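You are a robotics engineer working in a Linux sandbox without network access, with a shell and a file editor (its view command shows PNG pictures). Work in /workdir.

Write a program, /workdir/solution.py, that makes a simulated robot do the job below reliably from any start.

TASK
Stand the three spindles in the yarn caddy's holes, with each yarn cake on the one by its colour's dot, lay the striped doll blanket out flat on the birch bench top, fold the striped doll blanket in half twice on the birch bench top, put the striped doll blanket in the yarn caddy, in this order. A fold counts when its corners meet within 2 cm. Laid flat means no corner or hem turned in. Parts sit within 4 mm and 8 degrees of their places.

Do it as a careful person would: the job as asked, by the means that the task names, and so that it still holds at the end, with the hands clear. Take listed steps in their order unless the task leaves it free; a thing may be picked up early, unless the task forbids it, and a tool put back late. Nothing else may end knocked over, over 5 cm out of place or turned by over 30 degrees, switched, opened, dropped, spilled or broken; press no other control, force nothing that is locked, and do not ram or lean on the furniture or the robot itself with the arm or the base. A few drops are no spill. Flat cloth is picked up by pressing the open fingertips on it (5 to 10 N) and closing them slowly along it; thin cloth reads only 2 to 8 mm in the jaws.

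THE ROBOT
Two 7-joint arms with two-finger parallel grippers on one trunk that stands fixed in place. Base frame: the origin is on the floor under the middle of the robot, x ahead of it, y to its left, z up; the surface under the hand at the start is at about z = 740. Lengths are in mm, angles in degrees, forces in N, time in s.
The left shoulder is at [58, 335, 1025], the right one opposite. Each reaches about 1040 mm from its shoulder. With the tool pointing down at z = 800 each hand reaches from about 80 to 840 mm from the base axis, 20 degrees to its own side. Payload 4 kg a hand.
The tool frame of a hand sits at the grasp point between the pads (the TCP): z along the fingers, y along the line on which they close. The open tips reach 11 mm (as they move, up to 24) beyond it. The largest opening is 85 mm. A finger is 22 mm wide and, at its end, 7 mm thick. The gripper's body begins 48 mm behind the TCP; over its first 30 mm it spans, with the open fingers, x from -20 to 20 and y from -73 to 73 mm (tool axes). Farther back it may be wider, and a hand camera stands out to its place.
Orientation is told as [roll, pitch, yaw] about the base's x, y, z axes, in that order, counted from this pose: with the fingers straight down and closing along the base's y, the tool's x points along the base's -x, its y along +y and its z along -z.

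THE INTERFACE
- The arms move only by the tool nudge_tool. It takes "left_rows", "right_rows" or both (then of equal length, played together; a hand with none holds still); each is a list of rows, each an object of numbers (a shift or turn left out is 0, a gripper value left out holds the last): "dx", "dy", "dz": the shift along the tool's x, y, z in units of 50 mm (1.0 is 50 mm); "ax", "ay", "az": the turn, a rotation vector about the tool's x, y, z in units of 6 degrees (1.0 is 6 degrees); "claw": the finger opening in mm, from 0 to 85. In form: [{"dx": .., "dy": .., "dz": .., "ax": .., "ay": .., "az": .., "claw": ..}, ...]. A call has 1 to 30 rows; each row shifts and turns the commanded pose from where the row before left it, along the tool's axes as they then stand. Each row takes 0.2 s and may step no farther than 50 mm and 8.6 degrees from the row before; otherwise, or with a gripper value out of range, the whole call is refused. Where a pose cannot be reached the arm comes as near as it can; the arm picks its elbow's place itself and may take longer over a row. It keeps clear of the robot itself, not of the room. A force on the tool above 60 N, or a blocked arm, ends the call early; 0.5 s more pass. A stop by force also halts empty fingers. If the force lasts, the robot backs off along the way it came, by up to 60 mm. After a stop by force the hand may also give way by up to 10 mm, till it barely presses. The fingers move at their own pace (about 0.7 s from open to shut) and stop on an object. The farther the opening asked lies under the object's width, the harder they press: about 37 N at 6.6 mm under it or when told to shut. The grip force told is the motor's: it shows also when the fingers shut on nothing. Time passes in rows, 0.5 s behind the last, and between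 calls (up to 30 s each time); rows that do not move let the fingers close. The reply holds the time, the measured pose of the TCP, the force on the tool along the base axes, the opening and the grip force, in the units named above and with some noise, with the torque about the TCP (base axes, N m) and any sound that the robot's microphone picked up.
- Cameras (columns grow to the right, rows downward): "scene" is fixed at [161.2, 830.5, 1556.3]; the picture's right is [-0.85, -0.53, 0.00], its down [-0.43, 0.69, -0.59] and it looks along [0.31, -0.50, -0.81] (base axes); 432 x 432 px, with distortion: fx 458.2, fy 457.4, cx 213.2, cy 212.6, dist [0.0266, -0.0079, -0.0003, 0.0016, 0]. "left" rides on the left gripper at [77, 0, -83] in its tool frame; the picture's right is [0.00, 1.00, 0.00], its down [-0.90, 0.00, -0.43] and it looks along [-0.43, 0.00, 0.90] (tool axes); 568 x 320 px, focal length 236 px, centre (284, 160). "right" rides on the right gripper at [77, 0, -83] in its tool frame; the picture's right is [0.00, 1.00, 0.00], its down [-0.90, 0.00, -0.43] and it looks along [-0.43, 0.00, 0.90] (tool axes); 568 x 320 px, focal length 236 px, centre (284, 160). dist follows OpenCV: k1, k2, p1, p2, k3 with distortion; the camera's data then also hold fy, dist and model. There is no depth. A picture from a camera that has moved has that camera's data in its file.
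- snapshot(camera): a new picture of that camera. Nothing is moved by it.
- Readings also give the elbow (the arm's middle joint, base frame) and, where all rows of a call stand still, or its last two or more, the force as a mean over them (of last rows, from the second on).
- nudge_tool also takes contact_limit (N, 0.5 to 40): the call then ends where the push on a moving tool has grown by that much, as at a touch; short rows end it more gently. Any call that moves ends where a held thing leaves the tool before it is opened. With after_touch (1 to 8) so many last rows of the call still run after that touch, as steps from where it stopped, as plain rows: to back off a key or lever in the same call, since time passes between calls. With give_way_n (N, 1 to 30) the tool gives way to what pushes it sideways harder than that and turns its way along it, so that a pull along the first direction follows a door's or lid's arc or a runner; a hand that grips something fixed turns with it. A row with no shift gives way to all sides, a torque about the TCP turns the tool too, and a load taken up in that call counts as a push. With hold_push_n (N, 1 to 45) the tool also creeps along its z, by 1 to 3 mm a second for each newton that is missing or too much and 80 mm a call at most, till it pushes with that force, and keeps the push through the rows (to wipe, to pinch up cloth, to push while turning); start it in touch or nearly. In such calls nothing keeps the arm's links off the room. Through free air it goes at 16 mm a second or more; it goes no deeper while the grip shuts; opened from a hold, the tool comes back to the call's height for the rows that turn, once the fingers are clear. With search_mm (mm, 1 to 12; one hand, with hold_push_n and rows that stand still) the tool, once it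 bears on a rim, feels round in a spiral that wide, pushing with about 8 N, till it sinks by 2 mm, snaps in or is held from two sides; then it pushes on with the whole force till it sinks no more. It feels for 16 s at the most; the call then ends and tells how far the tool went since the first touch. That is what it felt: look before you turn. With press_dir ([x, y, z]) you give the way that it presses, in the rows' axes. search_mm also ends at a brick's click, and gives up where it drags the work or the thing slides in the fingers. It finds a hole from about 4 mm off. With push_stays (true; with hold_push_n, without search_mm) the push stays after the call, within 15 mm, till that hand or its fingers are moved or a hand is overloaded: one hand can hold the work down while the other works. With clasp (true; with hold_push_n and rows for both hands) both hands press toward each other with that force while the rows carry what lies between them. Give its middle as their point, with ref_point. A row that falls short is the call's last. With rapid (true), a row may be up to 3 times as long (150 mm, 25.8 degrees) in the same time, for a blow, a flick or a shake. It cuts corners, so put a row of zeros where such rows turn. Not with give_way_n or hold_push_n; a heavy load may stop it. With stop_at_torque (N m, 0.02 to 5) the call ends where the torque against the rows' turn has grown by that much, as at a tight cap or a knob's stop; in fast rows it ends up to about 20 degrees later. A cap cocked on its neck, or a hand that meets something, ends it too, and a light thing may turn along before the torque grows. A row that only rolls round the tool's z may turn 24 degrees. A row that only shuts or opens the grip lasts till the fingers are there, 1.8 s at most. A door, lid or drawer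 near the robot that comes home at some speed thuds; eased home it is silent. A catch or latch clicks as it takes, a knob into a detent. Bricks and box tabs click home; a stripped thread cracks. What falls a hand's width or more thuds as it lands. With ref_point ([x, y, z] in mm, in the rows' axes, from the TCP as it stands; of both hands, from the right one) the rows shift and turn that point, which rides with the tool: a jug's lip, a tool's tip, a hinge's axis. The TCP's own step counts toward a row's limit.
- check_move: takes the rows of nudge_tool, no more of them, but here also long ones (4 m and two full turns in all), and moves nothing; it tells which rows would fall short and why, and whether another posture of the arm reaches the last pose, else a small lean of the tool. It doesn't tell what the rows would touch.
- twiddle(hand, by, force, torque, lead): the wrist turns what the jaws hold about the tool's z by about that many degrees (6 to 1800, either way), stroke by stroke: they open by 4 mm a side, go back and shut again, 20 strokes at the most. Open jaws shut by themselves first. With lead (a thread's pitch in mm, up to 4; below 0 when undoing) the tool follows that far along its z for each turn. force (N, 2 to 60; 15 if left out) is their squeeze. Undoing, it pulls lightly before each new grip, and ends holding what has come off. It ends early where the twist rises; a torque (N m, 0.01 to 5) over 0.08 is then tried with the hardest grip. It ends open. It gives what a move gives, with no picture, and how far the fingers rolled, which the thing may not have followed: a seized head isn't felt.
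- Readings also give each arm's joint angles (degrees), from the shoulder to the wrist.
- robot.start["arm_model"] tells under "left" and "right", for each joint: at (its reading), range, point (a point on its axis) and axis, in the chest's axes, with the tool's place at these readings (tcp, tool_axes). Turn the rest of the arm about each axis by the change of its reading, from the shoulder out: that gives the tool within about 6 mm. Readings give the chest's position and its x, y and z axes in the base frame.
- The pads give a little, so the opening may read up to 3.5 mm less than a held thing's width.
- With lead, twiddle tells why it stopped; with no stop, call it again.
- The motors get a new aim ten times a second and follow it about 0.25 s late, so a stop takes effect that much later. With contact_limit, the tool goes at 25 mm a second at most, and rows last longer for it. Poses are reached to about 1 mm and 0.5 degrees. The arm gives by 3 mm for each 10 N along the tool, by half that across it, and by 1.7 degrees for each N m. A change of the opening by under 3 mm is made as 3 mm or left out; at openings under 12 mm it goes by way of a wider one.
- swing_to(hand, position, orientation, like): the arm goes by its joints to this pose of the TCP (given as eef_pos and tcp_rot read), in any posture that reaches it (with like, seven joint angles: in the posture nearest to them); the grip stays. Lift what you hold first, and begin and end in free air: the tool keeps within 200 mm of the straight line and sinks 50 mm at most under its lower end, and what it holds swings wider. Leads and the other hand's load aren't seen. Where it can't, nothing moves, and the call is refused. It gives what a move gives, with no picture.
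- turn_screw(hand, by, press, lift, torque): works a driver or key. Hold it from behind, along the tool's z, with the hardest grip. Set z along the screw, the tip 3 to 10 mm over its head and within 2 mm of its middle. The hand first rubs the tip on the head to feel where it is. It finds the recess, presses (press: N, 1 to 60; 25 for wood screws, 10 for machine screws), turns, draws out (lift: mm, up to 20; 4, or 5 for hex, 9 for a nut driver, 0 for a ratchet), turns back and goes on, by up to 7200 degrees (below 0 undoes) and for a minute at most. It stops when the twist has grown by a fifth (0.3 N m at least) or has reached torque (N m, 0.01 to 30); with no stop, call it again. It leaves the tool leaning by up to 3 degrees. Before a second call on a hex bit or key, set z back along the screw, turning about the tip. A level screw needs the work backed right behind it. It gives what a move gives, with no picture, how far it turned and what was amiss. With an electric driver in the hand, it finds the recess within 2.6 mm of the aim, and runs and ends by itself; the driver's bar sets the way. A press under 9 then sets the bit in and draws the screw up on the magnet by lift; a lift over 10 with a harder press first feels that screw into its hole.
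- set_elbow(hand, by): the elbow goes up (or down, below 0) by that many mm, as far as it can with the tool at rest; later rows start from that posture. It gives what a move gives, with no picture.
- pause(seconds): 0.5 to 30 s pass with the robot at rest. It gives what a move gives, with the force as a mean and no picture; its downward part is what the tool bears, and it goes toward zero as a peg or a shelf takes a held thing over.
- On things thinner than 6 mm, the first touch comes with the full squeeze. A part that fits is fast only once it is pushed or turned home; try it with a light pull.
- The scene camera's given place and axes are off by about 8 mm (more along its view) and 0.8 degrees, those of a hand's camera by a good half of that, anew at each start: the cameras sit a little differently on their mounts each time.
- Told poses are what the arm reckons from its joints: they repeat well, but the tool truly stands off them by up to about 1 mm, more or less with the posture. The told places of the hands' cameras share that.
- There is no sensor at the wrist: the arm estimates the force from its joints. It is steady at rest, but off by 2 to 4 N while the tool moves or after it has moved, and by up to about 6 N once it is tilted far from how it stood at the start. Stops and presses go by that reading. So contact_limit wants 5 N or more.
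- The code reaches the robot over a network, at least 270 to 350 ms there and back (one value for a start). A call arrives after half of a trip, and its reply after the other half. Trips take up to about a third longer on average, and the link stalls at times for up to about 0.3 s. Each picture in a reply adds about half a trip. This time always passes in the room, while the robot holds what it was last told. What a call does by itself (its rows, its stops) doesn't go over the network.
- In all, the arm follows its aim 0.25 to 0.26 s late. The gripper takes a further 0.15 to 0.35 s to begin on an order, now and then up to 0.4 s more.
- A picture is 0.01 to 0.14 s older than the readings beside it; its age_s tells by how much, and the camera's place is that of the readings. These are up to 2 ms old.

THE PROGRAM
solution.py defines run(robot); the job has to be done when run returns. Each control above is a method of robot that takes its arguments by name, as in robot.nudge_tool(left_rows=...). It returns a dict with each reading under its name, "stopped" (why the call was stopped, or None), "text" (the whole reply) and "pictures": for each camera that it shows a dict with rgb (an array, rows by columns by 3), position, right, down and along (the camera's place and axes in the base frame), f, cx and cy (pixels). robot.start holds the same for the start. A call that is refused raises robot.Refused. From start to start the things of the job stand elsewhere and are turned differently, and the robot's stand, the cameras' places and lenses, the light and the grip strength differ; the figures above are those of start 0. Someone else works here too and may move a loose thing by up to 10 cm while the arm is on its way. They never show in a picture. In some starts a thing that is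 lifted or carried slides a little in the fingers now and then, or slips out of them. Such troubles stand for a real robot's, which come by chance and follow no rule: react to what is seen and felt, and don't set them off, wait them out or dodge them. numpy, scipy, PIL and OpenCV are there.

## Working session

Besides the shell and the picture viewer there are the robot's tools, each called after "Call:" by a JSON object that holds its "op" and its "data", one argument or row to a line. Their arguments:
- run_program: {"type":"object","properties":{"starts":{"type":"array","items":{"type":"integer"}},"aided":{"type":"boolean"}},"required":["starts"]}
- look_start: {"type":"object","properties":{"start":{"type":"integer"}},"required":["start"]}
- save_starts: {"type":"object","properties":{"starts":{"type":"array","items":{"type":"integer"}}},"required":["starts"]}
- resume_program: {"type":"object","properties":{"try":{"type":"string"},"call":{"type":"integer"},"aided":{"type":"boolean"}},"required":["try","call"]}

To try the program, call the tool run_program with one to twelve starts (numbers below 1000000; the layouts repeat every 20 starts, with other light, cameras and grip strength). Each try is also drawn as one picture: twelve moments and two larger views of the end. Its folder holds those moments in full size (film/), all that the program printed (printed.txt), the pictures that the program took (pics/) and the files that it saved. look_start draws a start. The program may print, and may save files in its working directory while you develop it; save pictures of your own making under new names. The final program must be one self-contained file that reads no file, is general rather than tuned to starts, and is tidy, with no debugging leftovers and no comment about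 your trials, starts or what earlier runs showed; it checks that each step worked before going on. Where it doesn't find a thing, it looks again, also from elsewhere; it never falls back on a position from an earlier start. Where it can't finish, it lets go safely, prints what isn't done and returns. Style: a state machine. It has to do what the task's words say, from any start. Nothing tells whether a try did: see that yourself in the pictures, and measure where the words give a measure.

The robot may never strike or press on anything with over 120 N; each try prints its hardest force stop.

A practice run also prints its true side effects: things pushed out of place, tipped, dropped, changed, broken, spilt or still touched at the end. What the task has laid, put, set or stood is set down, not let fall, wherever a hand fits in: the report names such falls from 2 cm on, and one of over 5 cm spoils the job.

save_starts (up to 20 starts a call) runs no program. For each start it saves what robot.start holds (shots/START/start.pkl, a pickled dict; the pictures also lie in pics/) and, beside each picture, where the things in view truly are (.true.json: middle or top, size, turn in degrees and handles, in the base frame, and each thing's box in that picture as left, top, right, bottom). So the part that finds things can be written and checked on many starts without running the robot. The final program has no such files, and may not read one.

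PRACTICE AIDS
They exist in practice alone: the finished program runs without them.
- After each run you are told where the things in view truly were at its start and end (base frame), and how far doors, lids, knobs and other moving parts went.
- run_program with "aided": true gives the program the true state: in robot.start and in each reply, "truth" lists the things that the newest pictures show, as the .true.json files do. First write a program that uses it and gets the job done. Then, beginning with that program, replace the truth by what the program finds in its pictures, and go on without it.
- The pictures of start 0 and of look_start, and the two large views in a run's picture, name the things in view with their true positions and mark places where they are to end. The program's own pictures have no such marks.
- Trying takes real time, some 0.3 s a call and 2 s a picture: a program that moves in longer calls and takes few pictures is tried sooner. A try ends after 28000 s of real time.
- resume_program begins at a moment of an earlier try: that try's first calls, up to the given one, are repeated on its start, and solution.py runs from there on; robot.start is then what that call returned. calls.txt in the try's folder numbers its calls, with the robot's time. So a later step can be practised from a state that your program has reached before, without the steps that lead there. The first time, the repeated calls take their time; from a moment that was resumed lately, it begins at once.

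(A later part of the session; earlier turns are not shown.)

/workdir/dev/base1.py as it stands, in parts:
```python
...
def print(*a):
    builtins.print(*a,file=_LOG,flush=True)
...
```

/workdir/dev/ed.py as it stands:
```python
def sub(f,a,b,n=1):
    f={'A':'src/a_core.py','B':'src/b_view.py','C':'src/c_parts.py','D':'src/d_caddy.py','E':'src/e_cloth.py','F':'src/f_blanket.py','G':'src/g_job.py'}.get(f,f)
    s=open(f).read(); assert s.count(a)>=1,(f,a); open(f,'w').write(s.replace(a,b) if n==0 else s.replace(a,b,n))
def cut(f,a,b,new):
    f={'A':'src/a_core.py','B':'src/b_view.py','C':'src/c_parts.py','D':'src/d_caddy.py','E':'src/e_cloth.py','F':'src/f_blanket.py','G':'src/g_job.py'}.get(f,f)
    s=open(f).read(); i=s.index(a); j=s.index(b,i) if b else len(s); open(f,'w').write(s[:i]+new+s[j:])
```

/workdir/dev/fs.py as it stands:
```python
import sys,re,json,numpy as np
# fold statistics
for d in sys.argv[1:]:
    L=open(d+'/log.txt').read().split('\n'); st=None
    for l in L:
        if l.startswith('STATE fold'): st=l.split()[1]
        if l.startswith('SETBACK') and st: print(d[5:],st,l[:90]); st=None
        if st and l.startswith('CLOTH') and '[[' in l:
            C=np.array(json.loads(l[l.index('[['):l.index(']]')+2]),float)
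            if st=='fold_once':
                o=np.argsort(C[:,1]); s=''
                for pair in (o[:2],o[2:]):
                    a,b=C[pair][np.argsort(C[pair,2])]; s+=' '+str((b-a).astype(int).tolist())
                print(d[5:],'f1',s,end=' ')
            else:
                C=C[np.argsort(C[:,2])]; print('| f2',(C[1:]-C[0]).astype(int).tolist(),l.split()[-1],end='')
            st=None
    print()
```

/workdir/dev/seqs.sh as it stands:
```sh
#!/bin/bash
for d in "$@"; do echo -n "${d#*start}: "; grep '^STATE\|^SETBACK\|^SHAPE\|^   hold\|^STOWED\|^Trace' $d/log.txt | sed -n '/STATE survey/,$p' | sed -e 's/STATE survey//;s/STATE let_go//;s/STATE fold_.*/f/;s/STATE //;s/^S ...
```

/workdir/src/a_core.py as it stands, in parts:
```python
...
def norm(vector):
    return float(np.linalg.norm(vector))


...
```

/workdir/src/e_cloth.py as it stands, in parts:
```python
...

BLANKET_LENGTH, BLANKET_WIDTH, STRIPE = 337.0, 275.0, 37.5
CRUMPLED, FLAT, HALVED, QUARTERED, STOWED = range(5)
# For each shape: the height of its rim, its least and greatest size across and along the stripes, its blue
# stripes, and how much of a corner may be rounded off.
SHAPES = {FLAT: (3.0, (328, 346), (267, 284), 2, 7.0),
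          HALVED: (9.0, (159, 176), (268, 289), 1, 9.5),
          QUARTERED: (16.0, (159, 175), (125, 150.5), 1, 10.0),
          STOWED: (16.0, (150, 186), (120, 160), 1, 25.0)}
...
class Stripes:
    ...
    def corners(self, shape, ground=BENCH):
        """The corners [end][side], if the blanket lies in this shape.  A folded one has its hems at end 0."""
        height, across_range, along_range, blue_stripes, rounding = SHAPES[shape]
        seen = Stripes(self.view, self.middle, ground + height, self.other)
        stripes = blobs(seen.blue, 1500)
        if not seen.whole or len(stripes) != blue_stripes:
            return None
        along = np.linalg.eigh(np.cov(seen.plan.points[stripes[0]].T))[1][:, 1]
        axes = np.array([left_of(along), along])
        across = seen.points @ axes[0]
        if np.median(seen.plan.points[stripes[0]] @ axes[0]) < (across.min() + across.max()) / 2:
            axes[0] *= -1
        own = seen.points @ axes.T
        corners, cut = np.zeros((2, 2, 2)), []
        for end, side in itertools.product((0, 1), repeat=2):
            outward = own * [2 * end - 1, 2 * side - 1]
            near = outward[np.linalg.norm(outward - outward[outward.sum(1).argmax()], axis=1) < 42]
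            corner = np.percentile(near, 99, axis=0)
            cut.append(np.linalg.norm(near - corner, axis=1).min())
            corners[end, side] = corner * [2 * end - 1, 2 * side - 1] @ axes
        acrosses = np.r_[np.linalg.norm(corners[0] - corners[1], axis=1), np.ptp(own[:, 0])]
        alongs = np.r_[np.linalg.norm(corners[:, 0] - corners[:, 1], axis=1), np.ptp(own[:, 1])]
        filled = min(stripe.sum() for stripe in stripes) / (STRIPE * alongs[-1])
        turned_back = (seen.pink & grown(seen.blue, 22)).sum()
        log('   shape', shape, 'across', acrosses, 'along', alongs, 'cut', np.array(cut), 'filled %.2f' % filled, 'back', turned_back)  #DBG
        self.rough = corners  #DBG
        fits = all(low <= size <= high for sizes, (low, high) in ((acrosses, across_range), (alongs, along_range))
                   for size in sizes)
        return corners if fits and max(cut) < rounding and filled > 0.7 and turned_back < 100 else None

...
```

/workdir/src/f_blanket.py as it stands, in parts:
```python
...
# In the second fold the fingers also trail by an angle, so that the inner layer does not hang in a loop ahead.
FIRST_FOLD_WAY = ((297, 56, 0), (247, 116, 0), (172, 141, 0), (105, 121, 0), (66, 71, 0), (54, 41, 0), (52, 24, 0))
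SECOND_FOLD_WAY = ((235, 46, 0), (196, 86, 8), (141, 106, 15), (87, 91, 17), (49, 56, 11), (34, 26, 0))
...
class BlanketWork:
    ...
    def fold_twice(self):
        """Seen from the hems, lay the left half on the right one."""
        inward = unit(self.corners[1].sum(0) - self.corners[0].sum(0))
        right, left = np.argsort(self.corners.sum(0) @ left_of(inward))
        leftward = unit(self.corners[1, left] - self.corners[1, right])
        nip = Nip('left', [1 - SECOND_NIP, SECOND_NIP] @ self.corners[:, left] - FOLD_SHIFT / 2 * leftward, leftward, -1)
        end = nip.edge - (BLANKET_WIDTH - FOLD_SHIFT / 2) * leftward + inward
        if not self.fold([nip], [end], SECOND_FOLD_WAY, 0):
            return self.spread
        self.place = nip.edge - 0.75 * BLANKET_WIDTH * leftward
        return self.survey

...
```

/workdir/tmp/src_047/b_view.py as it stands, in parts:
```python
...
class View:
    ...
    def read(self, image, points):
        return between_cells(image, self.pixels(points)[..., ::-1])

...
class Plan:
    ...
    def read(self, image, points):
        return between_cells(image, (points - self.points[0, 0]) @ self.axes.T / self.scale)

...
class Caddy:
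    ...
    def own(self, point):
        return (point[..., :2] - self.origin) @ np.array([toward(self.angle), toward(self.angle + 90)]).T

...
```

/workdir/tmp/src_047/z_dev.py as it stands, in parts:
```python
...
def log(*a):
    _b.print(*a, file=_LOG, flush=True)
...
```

Call:
{"op": "run_program", "data": {
  "starts": [243,244,246,225,222,228,230,101],
  "aided": true
}}

```text
start 243: the program ran to its end; ended at 468 s after 187 calls; force stops 0; side effects: none; picture: runs/049_start243/film.png
truly, at the start (base frame, mm): caddy spindle middle [554.0, 400.0, 752.0], turned 108.0 degrees; yarn cake middle [446.0, 428.0, 766.0], turned -72.0 degrees; caddy spindle middle [535.0, 457.0, 752.0], turned 108.0 degrees; yarn cake middle [422.0, 505.0, 766.0], turned -72.0 degrees; caddy spindle middle [517.0, 514.0, 752.0], turned 108.0 degrees; yarn cake middle [471.0, 352.0, 766.0], turned -72.0 degrees; striped doll blanket middle [397.0, 20.0, 765.0], its own corners [[412.0, 1.0, 743.0], [412.0, 110.0, 743.0], [352.0, 86.0, 758.0], [327.0, -106.0, 743.0]], 26% lying open; birch bench top top [585.0, 305.0, 740.0], turned -90.0 degrees; yarn caddy top [493.0, 444.0, 746.0], turned 108.0 degrees; yarn caddy middle [451.0, 430.0, 756.0], turned 108.0 degrees
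truly, at the end (base frame, mm): caddy spindle middle [554.0, 400.0, 752.0], turned 108.0 degrees; yarn cake middle [446.0, 428.0, 766.0], turned -72.0 degrees; caddy spindle middle [535.0, 457.0, 752.0], turned 108.0 degrees; yarn cake middle [422.0, 505.0, 766.0], turned -72.0 degrees; caddy spindle middle [517.0, 514.0, 752.0], turned 108.0 degrees; yarn cake middle [471.0, 352.0, 766.0], turned -72.0 degrees; striped doll blanket middle [423.0, 46.0, 746.0], its own corners [[350.0, -92.0, 743.0], [343.0, 186.0, 743.0], [326.0, 173.0, 748.0], [354.0, -96.0, 757.0]], 51% lying open; birch bench top top [585.0, 305.0, 740.0], turned -90.0 degrees; yarn caddy top [493.0, 444.0, 746.0], turned 108.0 degrees; orange jumper middle [613.0, -287.0, 769.0], its own corners (two of the hem, then the upper outer ends) [[719.0, -294.0, 744.0], [515.0, -358.0, 743.0], [559.0, -298.0, 743.0], [610.0, -236.0, 743.0]], the middle of its top edge [644.0, -342.0, 741.0], 17% lying open

start 244: the program ran to its end; ended at 375 s after 150 calls; force stops 0; side effects: none; picture: runs/049_start244/film.png
truly, at the start (base frame, mm): caddy spindle middle [650.0, 542.0, 752.0], turned 124.0 degrees; yarn cake middle [539.0, 538.0, 766.0], turned -56.0 degrees; caddy spindle middle [616.0, 591.0, 752.0], turned 124.0 degrees; yarn cake middle [494.0, 604.0, 766.0], turned -55.0 degrees; caddy spindle middle [582.0, 641.0, 752.0], turned 124.0 degrees; yarn cake middle [584.0, 472.0, 766.0], turned -55.0 degrees; striped doll blanket middle [497.0, 120.0, 765.0], its own corners [[512.0, 101.0, 743.0], [512.0, 210.0, 743.0], [452.0, 186.0, 758.0], [427.0, -6.0, 743.0]], 26% lying open; birch bench top top [685.0, 405.0, 740.0], turned -90.0 degrees; yarn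 caddy top [579.0, 566.0, 746.0], turned 125.0 degrees; yarn caddy middle [543.0, 541.0, 756.0], turned 125.0 degrees
truly, at the end (base frame, mm): caddy spindle middle [650.0, 542.0, 752.0], turned 124.0 degrees; yarn cake middle [539.0, 538.0, 766.0], turned -56.0 degrees; caddy spindle middle [616.0, 591.0, 752.0], turned 124.0 degrees; yarn cake middle [494.0, 604.0, 766.0], turned -55.0 degrees; caddy spindle middle [582.0, 641.0, 752.0], turned 124.0 degrees; yarn cake middle [584.0, 472.0, 766.0], turned -55.0 degrees; striped doll blanket middle [416.0, 81.0, 746.0], its own corners [[335.0, -55.0, 743.0], [337.0, 224.0, 743.0], [331.0, 216.0, 750.0], [337.0, -61.0, 753.0]], 53% lying open; birch bench top top [685.0, 405.0, 740.0], turned -90.0 degrees; yarn caddy top [579.0, 566.0, 746.0], turned 125.0 degrees

start 246: the program ran to its end; ended at 393 s after 156 calls; force stops 0; side effects: none; picture: runs/049_start246/film.png
truly, at the start (base frame, mm): caddy spindle middle [526.0, 688.0, 752.0], turned 163.0 degrees; yarn cake middle [442.0, 616.0, 766.0], turned -17.0 degrees; caddy spindle middle [469.0, 706.0, 752.0], turned 163.0 degrees; yarn cake middle [365.0, 640.0, 766.0], turned -17.0 degrees; caddy spindle middle [412.0, 723.0, 752.0], turned 163.0 degrees; yarn cake middle [518.0, 593.0, 766.0], turned -17.0 degrees; striped doll blanket middle [447.0, 170.0, 765.0], its own corners [[462.0, 151.0, 743.0], [462.0, 260.0, 743.0], [402.0, 236.0, 758.0], [377.0, 44.0, 743.0]], 26% lying open; birch bench top top [635.0, 455.0, 740.0], turned -90.0 degrees; yarn caddy top [456.0, 663.0, 746.0], turned 163.0 degrees; yarn caddy middle [443.0, 621.0, 756.0], turned 163.0 degrees; orange jumper middle [663.0, -137.0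, 769.0], its own corners (two of the hem, then the upper outer ends) [[769.0, -144.0, 744.0], [565.0, -208.0, 743.0], [609.0, -148.0, 743.0], [660.0, -86.0, 743.0]], the middle of its top edge [694.0, -192.0, 741.0], 17% lying open
truly, at the end (base frame, mm): caddy spindle middle [526.0, 688.0, 752.0], turned 163.0 degrees; yarn cake middle [442.0, 616.0, 766.0], turned -17.0 degrees; caddy spindle middle [469.0, 706.0, 752.0], turned 163.0 degrees; yarn cake middle [365.0, 640.0, 766.0], turned -17.0 degrees; caddy spindle middle [412.0, 723.0, 752.0], turned 163.0 degrees; yarn cake middle [518.0, 593.0, 766.0], turned -17.0 degrees; striped doll blanket middle [411.0, 154.0, 746.0], its own corners [[305.0, 30.0, 747.0], [342.0, 295.0, 753.0], [355.0, 305.0, 743.0], [321.0, 28.0, 744.0]], 51% lying open; birch bench top top [635.0, 455.0, 740.0], turned -90.0 degrees; yarn caddy top [456.0, 663.0, 746.0], turned 163.0 degrees

start 225: the program ran to its end; ended at 422 s after 170 calls; force stops 0; side effects: none; picture: runs/049_start225/film.png
truly, at the start (base frame, mm): caddy spindle middle [504.0, 314.0, 752.0], turned 67.0 degrees; yarn cake middle [441.0, 406.0, 766.0], turned -113.0 degrees; caddy spindle middle [527.0, 369.0, 752.0], turned 67.0 degrees; yarn cake middle [473.0, 480.0, 766.0], turned -113.0 degrees; caddy spindle middle [551.0, 424.0, 752.0], turned 67.0 degrees; yarn cake middle [410.0, 332.0, 766.0], turned -113.0 degrees; striped doll blanket middle [397.0, 20.0, 765.0], its own corners [[412.0, 1.0, 743.0], [412.0, 110.0, 743.0], [352.0, 86.0, 758.0], [327.0, -106.0, 743.0]], 26% lying open; birch bench top top [585.0, 305.0, 740.0], turned -90.0 degrees; yarn caddy top [486.0, 387.0, 746.0], turned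 67.0 degrees; yarn caddy middle [446.0, 404.0, 756.0], turned 67.0 degrees
truly, at the end (base frame, mm): caddy spindle middle [504.0, 314.0, 752.0], turned 67.0 degrees; yarn cake middle [441.0, 406.0, 766.0], turned -113.0 degrees; caddy spindle middle [527.0, 369.0, 752.0], turned 67.0 degrees; yarn cake middle [473.0, 480.0, 766.0], turned -113.0 degrees; caddy spindle middle [551.0, 424.0, 752.0], turned 67.0 degrees; yarn cake middle [410.0, 332.0, 766.0], turned -113.0 degrees; striped doll blanket middle [414.0, 29.0, 746.0], its own corners [[341.0, -114.0, 743.0], [321.0, 165.0, 746.0], [325.0, 158.0, 751.0], [345.0, -116.0, 754.0]], 52% lying open; birch bench top top [585.0, 305.0, 740.0], turned -90.0 degrees; yarn caddy top [486.0, 387.0, 746.0], turned 67.0 degrees; orange jumper middle [613.0, -287.0, 769.0], its own corners (two of the hem, then the upper outer ends) [[719.0, -294.0, 744.0], [515.0, -358.0, 743.0], [559.0, -298.0, 743.0], [610.0, -236.0, 743.0]], the middle of its top edge [644.0, -342.0, 741.0], 17% lying open

start 222: the program ran to its end; ended at 399 s after 157 calls; force stops 0; side effects: none; picture: runs/049_start222/film.png
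truly, at the start (base frame, mm): caddy spindle middle [598.0, 674.0, 752.0], turned 156.0 degrees; yarn cake middle [505.0, 613.0, 766.0], turned -24.0 degrees; caddy spindle middle [544.0, 699.0, 752.0], turned 156.0 degrees; yarn cake middle [432.0, 646.0, 766.0], turned -24.0 degrees; caddy spindle middle [489.0, 723.0, 752.0], turned 156.0 degrees; yarn cake middle [578.0, 580.0, 766.0], turned -24.0 degrees; striped doll blanket middle [447.0, 170.0, 765.0], its own corners [[462.0, 151.0, 743.0], [462.0, 260.0, 743.0], [402.0, 236.0, 758.0], [377.0, 44.0, 743.0]], 26% lying open; birch bench top top [635.0, 455.0, 740.0], turned -90.0 degrees; yarn caddy top [525.0, 658.0, 746.0], turned 156.0 degrees; yarn caddy middle [507.0, 618.0, 756.0], turned 156.0 degrees; orange jumper middle [663.0, -137.0, 769.0], its own corners (two of the hem, then the upper outer ends) [[769.0, -144.0, 744.0], [565.0, -208.0, 743.0], [609.0, -148.0, 743.0], [660.0, -86.0, 743.0]], the middle of its top edge [694.0, -192.0, 741.0], 17% lying open
truly, at the end (base frame, mm): caddy spindle middle [598.0, 674.0, 752.0], turned 156.0 degrees; yarn cake middle [505.0, 613.0, 766.0], turned -24.0 degrees; caddy spindle middle [544.0, 699.0, 752.0], turned 156.0 degrees; yarn cake middle [432.0, 646.0, 766.0], turned -24.0 degrees; caddy spindle middle [489.0, 723.0, 752.0], turned 156.0 degrees; yarn cake middle [578.0, 580.0, 766.0], turned -24.0 degrees; striped doll blanket middle [415.0, 95.0, 746.0], its own corners [[357.0, -51.0, 743.0], [319.0, 224.0, 743.0], [316.0, 216.0, 754.0], [352.0, -50.0, 755.0]], 51% lying open; birch bench top top [635.0, 455.0, 740.0], turned -90.0 degrees; yarn caddy top [525.0, 658.0, 746.0], turned 156.0 degrees

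start 228: the program ran to its end; ended at 341 s after 130 calls; force stops 0; side effects: none; picture: runs/049_start228/film.png
truly, at the start (base frame, mm): caddy spindle middle [578.0, 372.0, 752.0], turned 93.0 degrees; yarn cake middle [482.0, 428.0, 766.0], turned -87.0 degrees; caddy spindle middle [575.0, 432.0, 752.0], turned 93.0 degrees; yarn cake middle [478.0, 508.0, 766.0], turned -87.0 degrees; caddy spindle middle [572.0, 492.0, 752.0], turned 93.0 degrees; yarn cake middle [485.0, 348.0, 766.0], turned -87.0 degrees; striped doll blanket middle [397.0, 21.0, 765.0], its own corners [[412.0, 2.0, 743.0], [412.0, 110.0, 743.0], [352.0, 86.0, 758.0], [327.0, -106.0, 743.0]], 26% lying open; birch bench top top [585.0, 305.0, 740.0], turned -90.0 degrees; yarn caddy top [531.0, 430.0, 746.0], turned 93.0 degrees; yarn caddy middle [487.0, 428.0, 756.0], turned 93.0 degrees
truly, at the end (base frame, mm): caddy spindle middle [578.0, 372.0, 752.0], turned 93.0 degrees; yarn cake middle [482.0, 428.0, 766.0], turned -87.0 degrees; caddy spindle middle [575.0, 432.0, 752.0], turned 93.0 degrees; yarn cake middle [478.0, 508.0, 766.0], turned -87.0 degrees; caddy spindle middle [572.0, 492.0, 752.0], turned 93.0 degrees; yarn cake middle [485.0, 348.0, 766.0], turned -87.0 degrees; striped doll blanket middle [420.0, 67.0, 746.0], its own corners [[329.0, -64.0, 743.0], [350.0, 214.0, 747.0], [349.0, 206.0, 756.0], [333.0, -68.0, 754.0]], 52% lying open; birch bench top top [585.0, 305.0, 740.0], turned -90.0 degrees; yarn caddy top [531.0, 430.0, 746.0], turned 93.0 degrees; orange jumper middle [613.0, -287.0, 769.0], its own corners (two of the hem, then the upper outer ends) [[719.0, -294.0, 744.0], [515.0, -357.0, 743.0], [559.0, -298.0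, 743.0], [610.0, -236.0, 743.0]], the middle of its top edge [644.0, -341.0, 741.0], 17% lying open

start 230: the program ran to its end; ended at 568 s after 228 calls; force stops 0; side effects: none; picture: runs/049_start230/film.png
truly, at the start (base frame, mm): caddy spindle middle [451.0, 552.0, 752.0], turned -132.0 degrees; yarn cake middle [481.0, 445.0, 766.0], turned 48.0 degrees; caddy spindle middle [411.0, 507.0, 752.0], turned -132.0 degrees; yarn cake middle [427.0, 385.0, 766.0], turned 48.0 degrees; caddy spindle middle [371.0, 462.0, 752.0], turned -132.0 degrees; yarn cake middle [534.0, 504.0, 766.0], turned 48.0 degrees; striped doll blanket middle [447.0, 20.0, 765.0], its own corners [[462.0, 1.0, 743.0], [462.0, 110.0, 743.0], [402.0, 86.0, 758.0], [377.0, -106.0, 743.0]], 26% lying open; birch bench top top [635.0, 305.0, 740.0], turned -90.0 degrees; yarn caddy top [444.0, 477.0, 746.0], turned -132.0 degrees; yarn caddy middle [477.0, 448.0, 756.0], turned -132.0 degrees
truly, at the end (base frame, mm): caddy spindle middle [451.0, 552.0, 752.0], turned -132.0 degrees; yarn cake middle [481.0, 445.0, 766.0], turned 48.0 degrees; caddy spindle middle [411.0, 507.0, 752.0], turned -132.0 degrees; yarn cake middle [427.0, 385.0, 766.0], turned 48.0 degrees; caddy spindle middle [371.0, 462.0, 752.0], turned -132.0 degrees; yarn cake middle [534.0, 504.0, 766.0], turned 48.0 degrees; striped doll blanket middle [426.0, 57.0, 746.0], its own corners [[345.0, -84.0, 743.0], [343.0, 194.0, 743.0], [344.0, 192.0, 755.0], [349.0, -82.0, 751.0]], 52% lying open; birch bench top top [635.0, 305.0, 740.0], turned -90.0 degrees; yarn caddy top [444.0, 477.0, 746.0], turned -132.0 degrees

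start 101: the program ran to its end; ended at 552 s after 211 calls; force stops 0; side effects: none; picture: runs/049_start101/film.png
truly, at the start (base frame, mm): caddy spindle middle [575.0, 413.0, 752.0], turned 63.0 degrees; yarn cake middle [519.0, 508.0, 766.0], turned -117.0 degrees; caddy spindle middle [602.0, 467.0, 752.0], turned 63.0 degrees; yarn cake middle [554.0, 580.0, 766.0], turned -116.0 degrees; caddy spindle middle [629.0, 520.0, 752.0], turned 63.0 degrees; yarn cake middle [483.0, 437.0, 766.0], turned -116.0 degrees; striped doll blanket middle [397.0, 120.0, 765.0], its own corners [[412.0, 101.0, 743.0], [412.0, 210.0, 743.0], [352.0, 186.0, 758.0], [327.0, -6.0, 743.0]], 26% lying open; birch bench top top [585.0, 405.0, 740.0], turned -90.0 degrees; yarn caddy top [562.0, 486.0, 746.0], turned 64.0 degrees; yarn caddy middle [523.0, 506.0, 756.0], turned 64.0 degrees; orange jumper middle [613.0, -187.0, 769.0], its own corners (two of the hem, then the upper outer ends) [[719.0, -194.0, 744.0], [515.0, -258.0, 743.0], [559.0, -198.0, 743.0], [610.0, -136.0, 743.0]], the middle of its top edge [644.0, -242.0, 741.0], 17% lying open
truly, at the end (base frame, mm): caddy spindle middle [575.0, 413.0, 752.0], turned 63.0 degrees; yarn cake middle [519.0, 508.0, 766.0], turned -117.0 degrees; caddy spindle middle [602.0, 467.0, 752.0], turned 63.0 degrees; yarn cake middle [554.0, 580.0, 766.0], turned -116.0 degrees; caddy spindle middle [629.0, 520.0, 752.0], turned 63.0 degrees; yarn cake middle [483.0, 437.0, 766.0], turned -116.0 degrees; striped doll blanket middle [419.0, 45.0, 746.0], its own corners [[356.0, -104.0, 744.0], [321.0, 173.0, 744.0], [324.0, 171.0, 756.0], [357.0, -101.0, 750.0]], 52% lying open; birch bench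 top top [585.0, 405.0, 740.0], turned -90.0 degrees; yarn caddy top [562.0, 486.0, 746.0], turned 64.0 degrees; orange jumper middle [613.0, -187.0, 769.0], its own corners (two of the hem, then the upper outer ends) [[719.0, -194.0, 744.0], [515.0, -258.0, 743.0], [559.0, -198.0, 743.0], [610.0, -136.0, 743.0]], the middle of its top edge [644.0, -242.0, 741.0], 17% lying open
```

```bash
cd /workdir; cat > dev/f1c.py <<'E'
import sys,re,json,numpy as np
def C(l): return np.array(json.loads(l[l.index('[['):l.index(']]')+2]),float)
rows=[]
for d in sys.argv[1:]:
    L=open(d+'/log.txt').read().split('\n'); st=None; last=None; kind=''; flap=''
    for l in L:
        if l.startswith('CLOTH') and '[[' in l: last=C(l)
        if l.startswith('KIND'): kind=l[5:]
        if l.startswith('FLAP'): flap=l[5:].replace(',','')
        if l.startswith('STATE fold_once'): st=1; before=last
        elif l.startswith('STATE spread') or l.startswith('SETBACK'): st=None
        elif st and l.startswith('   shape 2'):
            ac=[float(x) for x in re.findall(r'[\d.]+',l[l.index('across'):l.index('along')])]
            o=np.argsort(before[:,0]); near,far=o[:2],o[2:]
            near=near[np.argsort(before[near,1])]; far=far[np.argsort(before[far,1])]
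            u=before[near,:2].mean(0)-before[far,:2].mean(0); u/=np.linalg.norm(u); v=np.array([u[1],-u[0]])
            D=last[far,:2]-last[near,:2]; mv=(last[near,:2]-before[near,:2])@u
            rows.append((kind,d[14:],*(D@u),*(D@v),*mv,*ac,np.linalg.norm(D,axis=1).max(),flap)); st=None
for r in sorted(rows): print('%s %s over %4.0f %4.0f side %3.0f %3.0f mv %3.0f %3.0f across %3.0f %3.0f %3.0f  D %2.0f %s'%r)
E
python3 dev/f1c.py runs/049*; for d in runs/049*; do dev/seqs.sh $d; done | cut -c1-200
```

```text
B 101 over   -1   -3 side   3  -2 mv  -6  -4 across 166 165 168  D  4 [[2 16 0] [1 -9 9]]
B 222 over    4   11 side  -2  -7 mv  -3  -2 across 170 171 174  D 13 [[2 13 -2] [0 -14 1]]
B 225 over   -2    8 side  -3  -6 mv  -4   0 across 165 170 172  D 10 [[4 12 -1] [-1 -12 3]]
B 228 over   -5    9 side  -7 -10 mv  -3  -2 across 165 170 173  D 13 [[2 14 0] [0 -13 -2]]
B 230 over   -4   -1 side   2  -2 mv  -4  -2 across 166 166 172  D  4 [[2 10 -1] [0 -4 16]]
B 243 over   -1   11 side  -8 -10 mv   0  -3 across 166 169 171  D 15 [[3 10 -1] [0 -16 -1]]
B 244 over   -2    6 side  -6  -8 mv  -3  -2 across 165 169 172  D 10 [[2 14 4] [2 -16 0]]
B 246 over   -1    5 side  -7  -5 mv  -1  -2 across 165 170 172  D  7 [[3 10 0] [1 -13 0]]
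C 101 over   -8   -4 side  -4  -6 mv  -4  -2 across 167 166 171  D  9 [[1 14 -1] [2 -13 0]]
C 222 over    5    4 side   2  -8 mv  -5  -4 across 168 169 172  D  9 [[3 12 0] [3 -14 1]]
C 225 over   -4   -4 side  -2  -7 mv  -3  -3 across 166 166 169  D  8 [[3 10 1] [2 -14 1]]
C 228 over   -4    1 side  -4  -8 mv  -3  -3 across 164 167 170  D  8 [[3 11 -1] [0 -14 -1]]
C 230 over   -0    4 side  -5  -6 mv  -2  -2 across 164 168 170  D  7 [[2 11 -1] [0 -14 0]]
C 243 over   -3   -1 side  -4  -9 mv  -3   0 across 164 166 168  D  9 [[2 12 2] [-1 -13 11]]
C 244 over   -8   -4 side  -7  -9 mv  -1  -3 across 166 166 170  D 11 [[2 11 0] [1 -16 -1]]
C 246 over   -4    3 side -13  -7 mv   1  -2 across 164 166 171  D 14 [[2 15 1] [2 -15 1]]
D 101 over  -12    0 side  -1  -5 mv  -2  -3 across 169 164 175  D 12 [[2 15 -1] [0 -11 12]]
D 222 over    2   -6 side  -1  -4 mv  -1  -2 across 165 168 169  D  7 [[3 14 -2] [1 -14 0]]
D 225 over    2    2 side  -4  -8 mv   4  -3 across 163 167 168  D  8 [[2 12 -1] [1 -14 0]]
D 228 over   -4   -3 side  -1  -6 mv  -2  -2 across 164 165 168  D  7 [[0 13 -1] [1 -12 -2]]
D 230 over    6   13 side  -0  -7 mv   1   0 across 168 169 172  D 15 [[3 12 -1] [1 -13 1]]
D 243 over   -4   17 side  -4 -13 mv  -6  -7 across 164 171 172  D 21 [[2 13 1] [2 -12 0]]
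D 244 over   -2    5 side  -7 -13 mv  -2  -2 across 162 167 169  D 14 [[3 9 -1] [2 -14 0]]
D 246 over   16   12 side   0 -12 mv  -1  -1 across 170 170 174  D 16 [[5 16 1] [2 -10 0]]
101:  h155 h183 S1 f S2 h192 h194 h165 h191 S1 f S2 h188 S1 f S2 
222:  h161 S1 f S2 h189 S1 f S2 h194 h190 S1 f S2 
225:  h157 S1 f S2 h197 S1 f S2 h197 h140 h180 S1 f S2 
228:  h158 h184 S1 f S2 h195 S1 f S2 h202 S1 f S2 
230:  h157 S1 f S2 h196 h139 S1 f S2 h189 h207 h155 h191 S1 f S2 
243:  h157 S1 f S2 h195 !slip h168 h171 h213 S1 f S2 h192 S1 f S2 
244:  h158 S1 f S2 h198 S1 f S2 h204 h190 S1 f S2 
246:  h158 S1 f S2 h196 h151 S1 f S2 h200 S1 f S2 
```

```bash
cd /workdir && cat > dev/sh.py <<'E'
import sys,re,json,numpy as np
out={}
for d in sys.argv[1:]:
    L=open(d+'/log.txt').read().split('\n'); sp=None
    for i,l in enumerate(L):
        if l.startswith('CLOTH') and 'spread' in l: sp=l.split('spread')[1].strip()
        m=re.match(r'   shape (\d) across \[(.*?)\] along \[(.*?)\] cut \[(.*?)\] filled ([\d.]+)',l)
        if m:
            ok=L[i+1].startswith('SHAPE') or L[i+1].startswith('STOWED True')
            a,b,c=([float(x) for x in m.group(k).split()] for k in (2,3,4))
            out.setdefault((int(m.group(1)),ok),[]).append((min(a[:2]),max(a[:2]),a[2],min(b[:2]),max(b[:2]),b[2],max(c),d[5:8]+d[14:],sp))
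for k in sorted(out):
    A=np.array([r[:7] for r in out[k]])
    if k[1]: print(k,len(A),'\n',np.percentile(A,[0,5,50,95,100],axis=0).round(1))
for r in sorted(out.get((3,True),[])+[r+('REJ',) for r in out.get((3,False),[])],key=lambda r:float(r[8].split('/')[1])):
    if r[8] and (float(r[8].split('/')[1])>15 or len(r)>9): print(*r)
E
python3 dev/sh.py runs/04[6789]*
```

```text
(1, True) 83 
 [[329.7 333.6 335.3 267.8 270.4 274.7   2. ]
 [332.5 335.1 337.2 268.7 273.8 277.2   2.3]
 [336.  337.2 339.7 273.1 276.9 280.5   3.4]
 [338.1 339.7 341.5 276.  279.  283.3   4.3]
 [339.1 340.1 342.4 277.  280.7 284.    4.7]]
(2, True) 61 
 [[162.1 164.6 167.2 273.1 274.7 276.    2.2]
 [163.6 165.3 168.3 274.1 276.9 278.4   2.5]
 [165.2 168.5 171.4 278.  279.7 281.9   4.5]
 [168.4 170.6 174.  280.1 282.2 285.1   7.8]
 [172.5 172.9 175.3 280.1 284.8 287.4   8.6]]
(3, True) 32 
 [[162.4 164.6 166.4 126.4 133.8 138.6   2.8]
 [163.1 165.3 167.3 129.1 135.6 140.8   3.1]
 [166.  167.9 169.7 133.2 142.6 143.9   4.8]
 [168.1 170.1 173.1 136.3 146.5 148.9   7.8]
 [168.6 172.  173.8 137.7 152.  153.1   8.7]]
(4, True) 9 
 [[152.6 162.5 163.6 126.9 131.9 135.9   5.5]
 [153.6 163.6 165.3 127.7 132.3 136.3   6.2]
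 [162.5 166.8 169.2 131.1 134.4 142.1   7.8]
 [164.9 169.6 171.4 134.2 138.3 143.4   9.6]
 [165.5 170.1 171.6 135.  139.1 143.5   9.9]]
162.5 167.6 171.9 130.7 140.6 145.4 4.9 048240 31.5/10.0 REJ
162.2 165.9 167.8 131.3 132.1 139.1 6.3 048241 50.1/10.6 REJ
160.4 165.2 166.0 124.0 145.1 147.9 5.6 048245 46.7/11.4 REJ
163.2 170.0 171.1 125.5 134.2 140.3 5.2 048257 34.5/11.7 REJ
165.4 169.1 170.7 132.4 142.0 145.2 7.3 046202 39.2/13.6 REJ
161.3 166.0 168.0 123.1 131.8 137.9 7.7 048247 32.0/13.9 REJ
163.3 167.3 170.1 129.0 141.4 143.1 6.5 048248 33.6/14.0 REJ
164.9 166.4 170.9 135.8 141.3 146.0 13.3 048245 50.4/15.1 REJ
161.3 165.9 168.1 133.1 139.3 144.8 4.6 046205 40.8/15.5 REJ
165.5 166.0 168.1 135.2 145.4 146.8 4.2 046200 19.3/16.0
165.1 166.9 169.3 135.1 145.9 148.1 4.7 047221 16.8/16.0
166.0 168.1 170.0 135.0 144.0 144.1 3.6 047231 20.7/16.1
166.8 170.0 172.0 132.1 140.9 142.1 5.7 047230 23.7/16.5
167.0 167.2 169.7 132.4 143.2 144.7 5.1 048251 18.1/16.5
166.2 170.1 171.2 132.8 141.2 143.2 7.3 046217 20.4/17.2
162.3 163.9 165.2 130.4 140.0 145.9 7.0 046200 33.7/17.3 REJ
168.1 169.4 171.9 133.0 139.5 140.9 7.0 048241 23.7/17.5
162.3 167.0 168.8 132.2 139.8 144.5 7.4 046206 48.3/17.5 REJ
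161.7 167.5 168.5 123.1 135.9 141.3 5.8 048253 43.2/17.5 REJ
164.6 169.4 171.4 131.1 140.9 142.7 7.6 046206 63.4/17.7 REJ
164.6 168.7 170.2 132.9 137.3 140.6 7.1 046202 38.3/17.8 REJ
159.5 169.9 171.9 124.1 133.2 140.4 5.7 048257 44.7/17.9 REJ
155.7 167.7 165.4 103.6 132.8 148.0 16.9 048247 184.4/18.0 REJ
163.0 171.2 172.5 129.6 139.4 144.1 13.2 048251 45.1/18.2 REJ
164.0 166.7 167.6 130.3 140.4 142.9 7.8 046200 30.1/19.2 REJ
166.8 168.0 169.6 130.7 144.5 145.9 6.4 047223 24.1/19.6
161.1 167.4 169.4 128.0 132.2 139.3 6.3 048241 45.5/19.6 REJ
162.7 166.9 168.6 127.1 141.3 143.1 6.9 048242 45.9/19.9 REJ
170.5 179.2 185.1 116.1 132.1 141.1 11.4 048243 54.8/19.9 REJ
163.8 167.5 170.2 136.2 152.5 153.9 7.7 047220 22.3/20.2 REJ
166.5 172.0 173.8 137.7 140.2 148.8 8.4 048243 22.9/20.6
164.1 169.8 171.5 122.7 141.5 143.5 6.3 048242 49.1/20.6 REJ
167.4 170.4 171.4 128.4 139.7 141.3 8.7 048251 44.8/20.6 REJ
166.9 167.2 171.6 130.7 142.7 144.4 7.0 048248 40.9/21.1 REJ
162.3 164.2 167.4 136.1 141.3 148.6 3.5 047222 25.8/21.9 REJ
157.5 161.2 161.3 130.0 130.4 137.9 6.4 046203 41.8/22.8 REJ
167.1 167.3 172.3 130.6 141.5 143.8 5.1 048240 48.7/22.8 REJ
162.2 165.9 170.4 138.2 138.8 148.6 6.0 046205 42.2/23.0 REJ
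160.5 168.5 169.9 135.5 142.1 149.0 4.2 046208 51.4/23.6 REJ
158.5 163.0 166.3 129.2 138.2 142.1 7.1 046211 42.2/24.1 REJ
127.4 171.6 179.0 139.2 141.4 146.8 9.8 048244 26.6/24.2 REJ
159.9 166.5 167.2 128.1 135.6 139.2 7.1 048253 40.1/24.3 REJ
164.5 167.0 167.4 135.0 152.0 153.1 6.4 046208 25.9/25.7
157.4 166.0 167.6 130.6 137.9 148.0 6.4 046211 37.3/26.8 REJ
162.8 180.0 176.9 74.1 129.1 135.6 12.7 048243 30.7/28.6 REJ
160.6 168.9 170.1 138.9 141.9 149.9 4.4 046208 51.0/30.4 REJ
160.2 165.2 166.2 132.0 134.1 140.7 5.7 046217 58.5/32.0 REJ
159.8 165.8 165.9 119.3 131.2 140.3 5.2 046203 49.9/33.5 REJ
162.8 166.5 167.5 132.4 142.0 142.9 4.4 048253 35.9/34.5
160.8 163.8 165.3 130.7 136.5 140.8 5.9 046217 65.8/37.9 REJ
164.5 166.4 169.5 131.7 140.2 142.8 4.6 047227 40.4/39.1
162.2 167.5 168.5 132.1 137.2 143.6 9.6 047228 78.7/78.3 REJ
162.4 165.5 167.3 133.9 137.0 138.6 3.3 047222 82.4/82.1
168.1 169.0 171.2 134.2 135.1 140.7 7.3 047225 94.4/93.0
167.0 167.9 172.4 126.4 133.8 142.8 5.9 047225 100.3/99.4
211.5 266.9 269.4 60.6 164.8 206.9 19.4 047222 196.6/196.3 REJ
222.6 274.9 276.7 53.4 164.3 204.5 18.3 047222 204.0/203.6 REJ
```

```bash
cd /workdir && python3 - <<'E'
import glob,re
for d in sorted(glob.glob('runs/04[678]*')+glob.glob('runs/036*')):
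    L=open(d+'/log.txt').read().split('\n'); s=''
    for i,l in enumerate(L):
        m=re.match(r"   pinch 0 \[\('left', ([\d.]+)\)\]",l)
        if m and float(m.group(1))>8.5:
            prev=[x for x in L[:i] if x.startswith('CLOTH') and 'spread' in x][-1].split('spread')[1]
            nx=[x for x in L[i:] if x.startswith('CLOTH') and 'spread' in x and 'pinched' not in x and 'carried' not in x]
            s+=' | %s: %s ->%s'%(m.group(1),prev.split('/')[1],nx[0].split('spread')[1].split('/')[1] if nx else '')
    if s: print(d[5:8]+d[14:],s)
E
```

```text
046200  | 9.9: 276.7 ->16.0 | 14.0: 16.0 ->16.5 | 13.5: 16.5 ->17.7
046202  | 8.8: 281.0 ->14.3 | 12.8: 14.3 ->17.1 | 13.2: 17.1 ->24.6
046203  | 9.2: 281.6 ->11.4 | 15.1: 11.4 ->10.4 | 13.2: 10.4 ->20.6
046205  | 12.2: 13.2 ->20.0 | 14.8: 20.0 ->26.4
046206  | 12.0: 12.0 ->14.8 | 11.7: 14.8 ->15.8
046208  | 9.8: 280.0 ->25.7 | 12.1: 25.7 ->29.0 | 12.9: 29.0 ->26.7
046211  | 9.3: 283.3 ->14.9 | 13.3: 14.9 ->12.2 | 10.7: 12.2 ->49.0
046217  | 15.2: 17.2 ->17.7 | 13.7: 17.7 ->16.8
047220  | 9.2: 276.3 ->20.2 | 12.4: 14.1 ->16.6
047221  | 9.2: 277.0 ->16.0 | 12.4: 16.0 ->19.0
047222  | 9.2: 279.4 ->14.0
047223  | 10.1: 19.6 ->26.6
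047224  | 12.5: 11.4 ->16.1
047225  | 11.6: 93.0 ->99.4 | 14.4: 11.4 ->19.0
047226  | 12.3: 14.4 ->8.5
047227  | 12.0: 39.1 ->20.2
047228  | 8.6: 293.8 ->78.3 | 8.6: 280.5 ->13.6 | 12.2: 13.6 ->43.7
047230  | 9.5: 287.2 ->16.5 | 12.8: 16.5 ->16.0
047231  | 12.3: 16.1 ->19.0
048240  | 14.0: 13.3 ->10.0 | 13.3: 10.0 ->15.5
048241  | 13.6: 17.5 ->16.4 | 12.2: 16.4 ->18.4
048242  | 12.8: 14.6 ->19.2 | 13.2: 19.2 ->18.8
048243  | 9.4: 281.3 ->120.1 | 11.2: 20.6 ->36.1 | 12.2: 36.1 ->41.8
048245  | 12.4: 11.4 ->14.6 | 13.2: 14.6 ->15.3
048247  | 10.5: 14.6 ->34.0 | 8.8: 34.0 ->85.1
048248  | 9.3: 277.0 ->105.0 | 14.4: 12.0 ->14.3 | 12.8: 14.3 ->14.8
048251  | 12.3: 16.5 ->22.2 | 11.7: 22.2 ->23.1
048253  | 13.7: 34.5 ->27.3 | 12.7: 27.3 ->19.7
048257  | 11.6: 12.0 ->7.0 | 10.4: 7.0 ->21.0
```

```bash
cd /workdir && python3 - <<'E'
exec(open('dev/ed.py').read())
sub('F','FIRST_FOLD_WAY = ((297, 56, 0), (247, 116, 0), (172, 141, 0), (105, 121, 0), (66, 71, 0), (54, 41, 0), (52, 24, 0))',
 'FIRST_FOLD_WAY = ((297, 50, 0), (247, 100, 0), (172, 122, 0), (110, 103, 0), (70, 60, 0), (50, 36, 0), (42, 24, 0))')
sub('F',"* leftward + inward\n","* leftward + 5 * inward\n")
sub('E',"FLAT: (3.0, (328, 346), (267, 284), 2, 7.0)","FLAT: (3.0, (328, 343), (266, 283), 2, 7.0)")
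sub('E',"HALVED: (9.0, (159, 176), (268, 289), 1, 9.5)","HALVED: (9.0, (159, 171.5), (268, 285), 1, 9.5)")
sub('E',"QUARTERED: (16.0, (159, 175), (125, 150.5), 1, 10.0)","QUARTERED: (16.0, (159, 172), (125, 150), 1, 10.0)")
sub('E',"np.ptp(own[:, 0])]","np.ptp(own[:, 0]) - RAGGED]")
sub('E',"np.ptp(own[:, 1])]","np.ptp(own[:, 1]) - RAGGED]")
sub('E',"BLANKET_LENGTH, BLANKET_WIDTH, STRIPE = 337.0, 275.0, 37.5\n","BLANKET_LENGTH, BLANKET_WIDTH, STRIPE = 337.0, 275.0, 37.5\nRAGGED = 4.0               # what a wavy outline adds to the size between the corners\n")
E
cat dev/st.py; python3 dev/st.py runs/047_start22[0134] | cut -c1-200; cat dev/rep.sh; grep -n 'RAGGED' src/*.py
```

```text
import sys,re,json,numpy as np
def C(l): return np.array(json.loads(l[l.index('[['):l.index(']]')+2]),float)
def sp(P):
    D=P[:,None]-P[None]; return '%.0f/%.0f'%(np.linalg.norm(D,axis=2).max(),np.linalg.norm(D[...,:2],axis=2).max())
for d in sys.argv[1:]:
    L=open(d+'/log.txt').read().split('\n'); last=None; cad=0
    for i,l in enumerate(L):
        if l.startswith('caddy '): cad=float(l.split(']')[1].split()[0])
        if l.startswith('CLOTH  [['): last=C(l)
        if l.startswith('SHAPE 3'): q=C(l); n=(q[2]+q[3]-q[0]-q[1]); n/=np.linalg.norm(n); before=last; o=np.argsort(before[:,2])
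        if 'stow plan' in l: a=np.radians(cad+float(l.split('[')[0].split()[-1])); n2=np.array([np.cos(a),np.sin(a)])
        if l.startswith('STOWED'):
            def rel(P,n,g):
                R=np.c_[(P[o,:2]-P[o,:2].mean(0))@np.array([[-n[1],n[0]],n]).T,P[o,2]-g]
                return ' '.join('(%3d %3d %2d)'%tuple(r) for r in R.round())+' '+sp(P)
            print(d[9:],rel(before,n,740),' -> ',rel(last,n2,746),l.split()[1])
start220 (  3  -2  3) ( -5  -2  8) ( -5   1 13) (  8   2 18) 17/14  ->  (  3  10  2) ( -5  -5  3) ( -6  -3  8) (  9  -2 16) 19/17 True
start221 (  4  -2  3) (  5   0  8) (-11   1 10) (  3   0 18) 17/16  ->  (  5  -2  2) (  7  -1  7) (-12   1  5) (  0   2 16) 19/19 True
start223 (  9  -5  3) (  2  -6  9) (-10   0 10) ( -1  10 19) 24/20  ->  ( 15   0  3) ( -1  -4  3) (-12   1  3) ( -2   3 21) 27/27 True
start224 (  4  -2  3) (  1  -3  8) ( -7   1 11) (  3   4 21) 19/11  ->  (  7   6  3) (  0  -5  3) ( -7  -1  3) ( -1   0 19) 19/16 True
#!/bin/bash
for d in "$@"; do dev/seqs.sh $d | cut -c1-260; sed '/STATE survey/,$d' $d/log.txt | grep '^SETBACK\|^Trace' | cut -c1-150 | uniq -c; python3 dev/fs.py $d | tr -d ',' | sed -E 's/[0-9]+_start[0-9]+//g' | cut -c1-330; python3 dev/st.py $d 2>/dev/null | cut -c9- | uniq; done
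src/e_cloth.py:4:RAGGED = 4.0               # what a wavy outline adds to the size between the corners
src/e_cloth.py:85:        acrosses = np.r_[np.linalg.norm(corners[0] - corners[1], axis=1), np.ptp(own[:, 0]) - RAGGED]
src/e_cloth.py:86:        alongs = np.r_[np.linalg.norm(corners[:, 0] - corners[:, 1], axis=1), np.ptp(own[:, 1]) - RAGGED]
```

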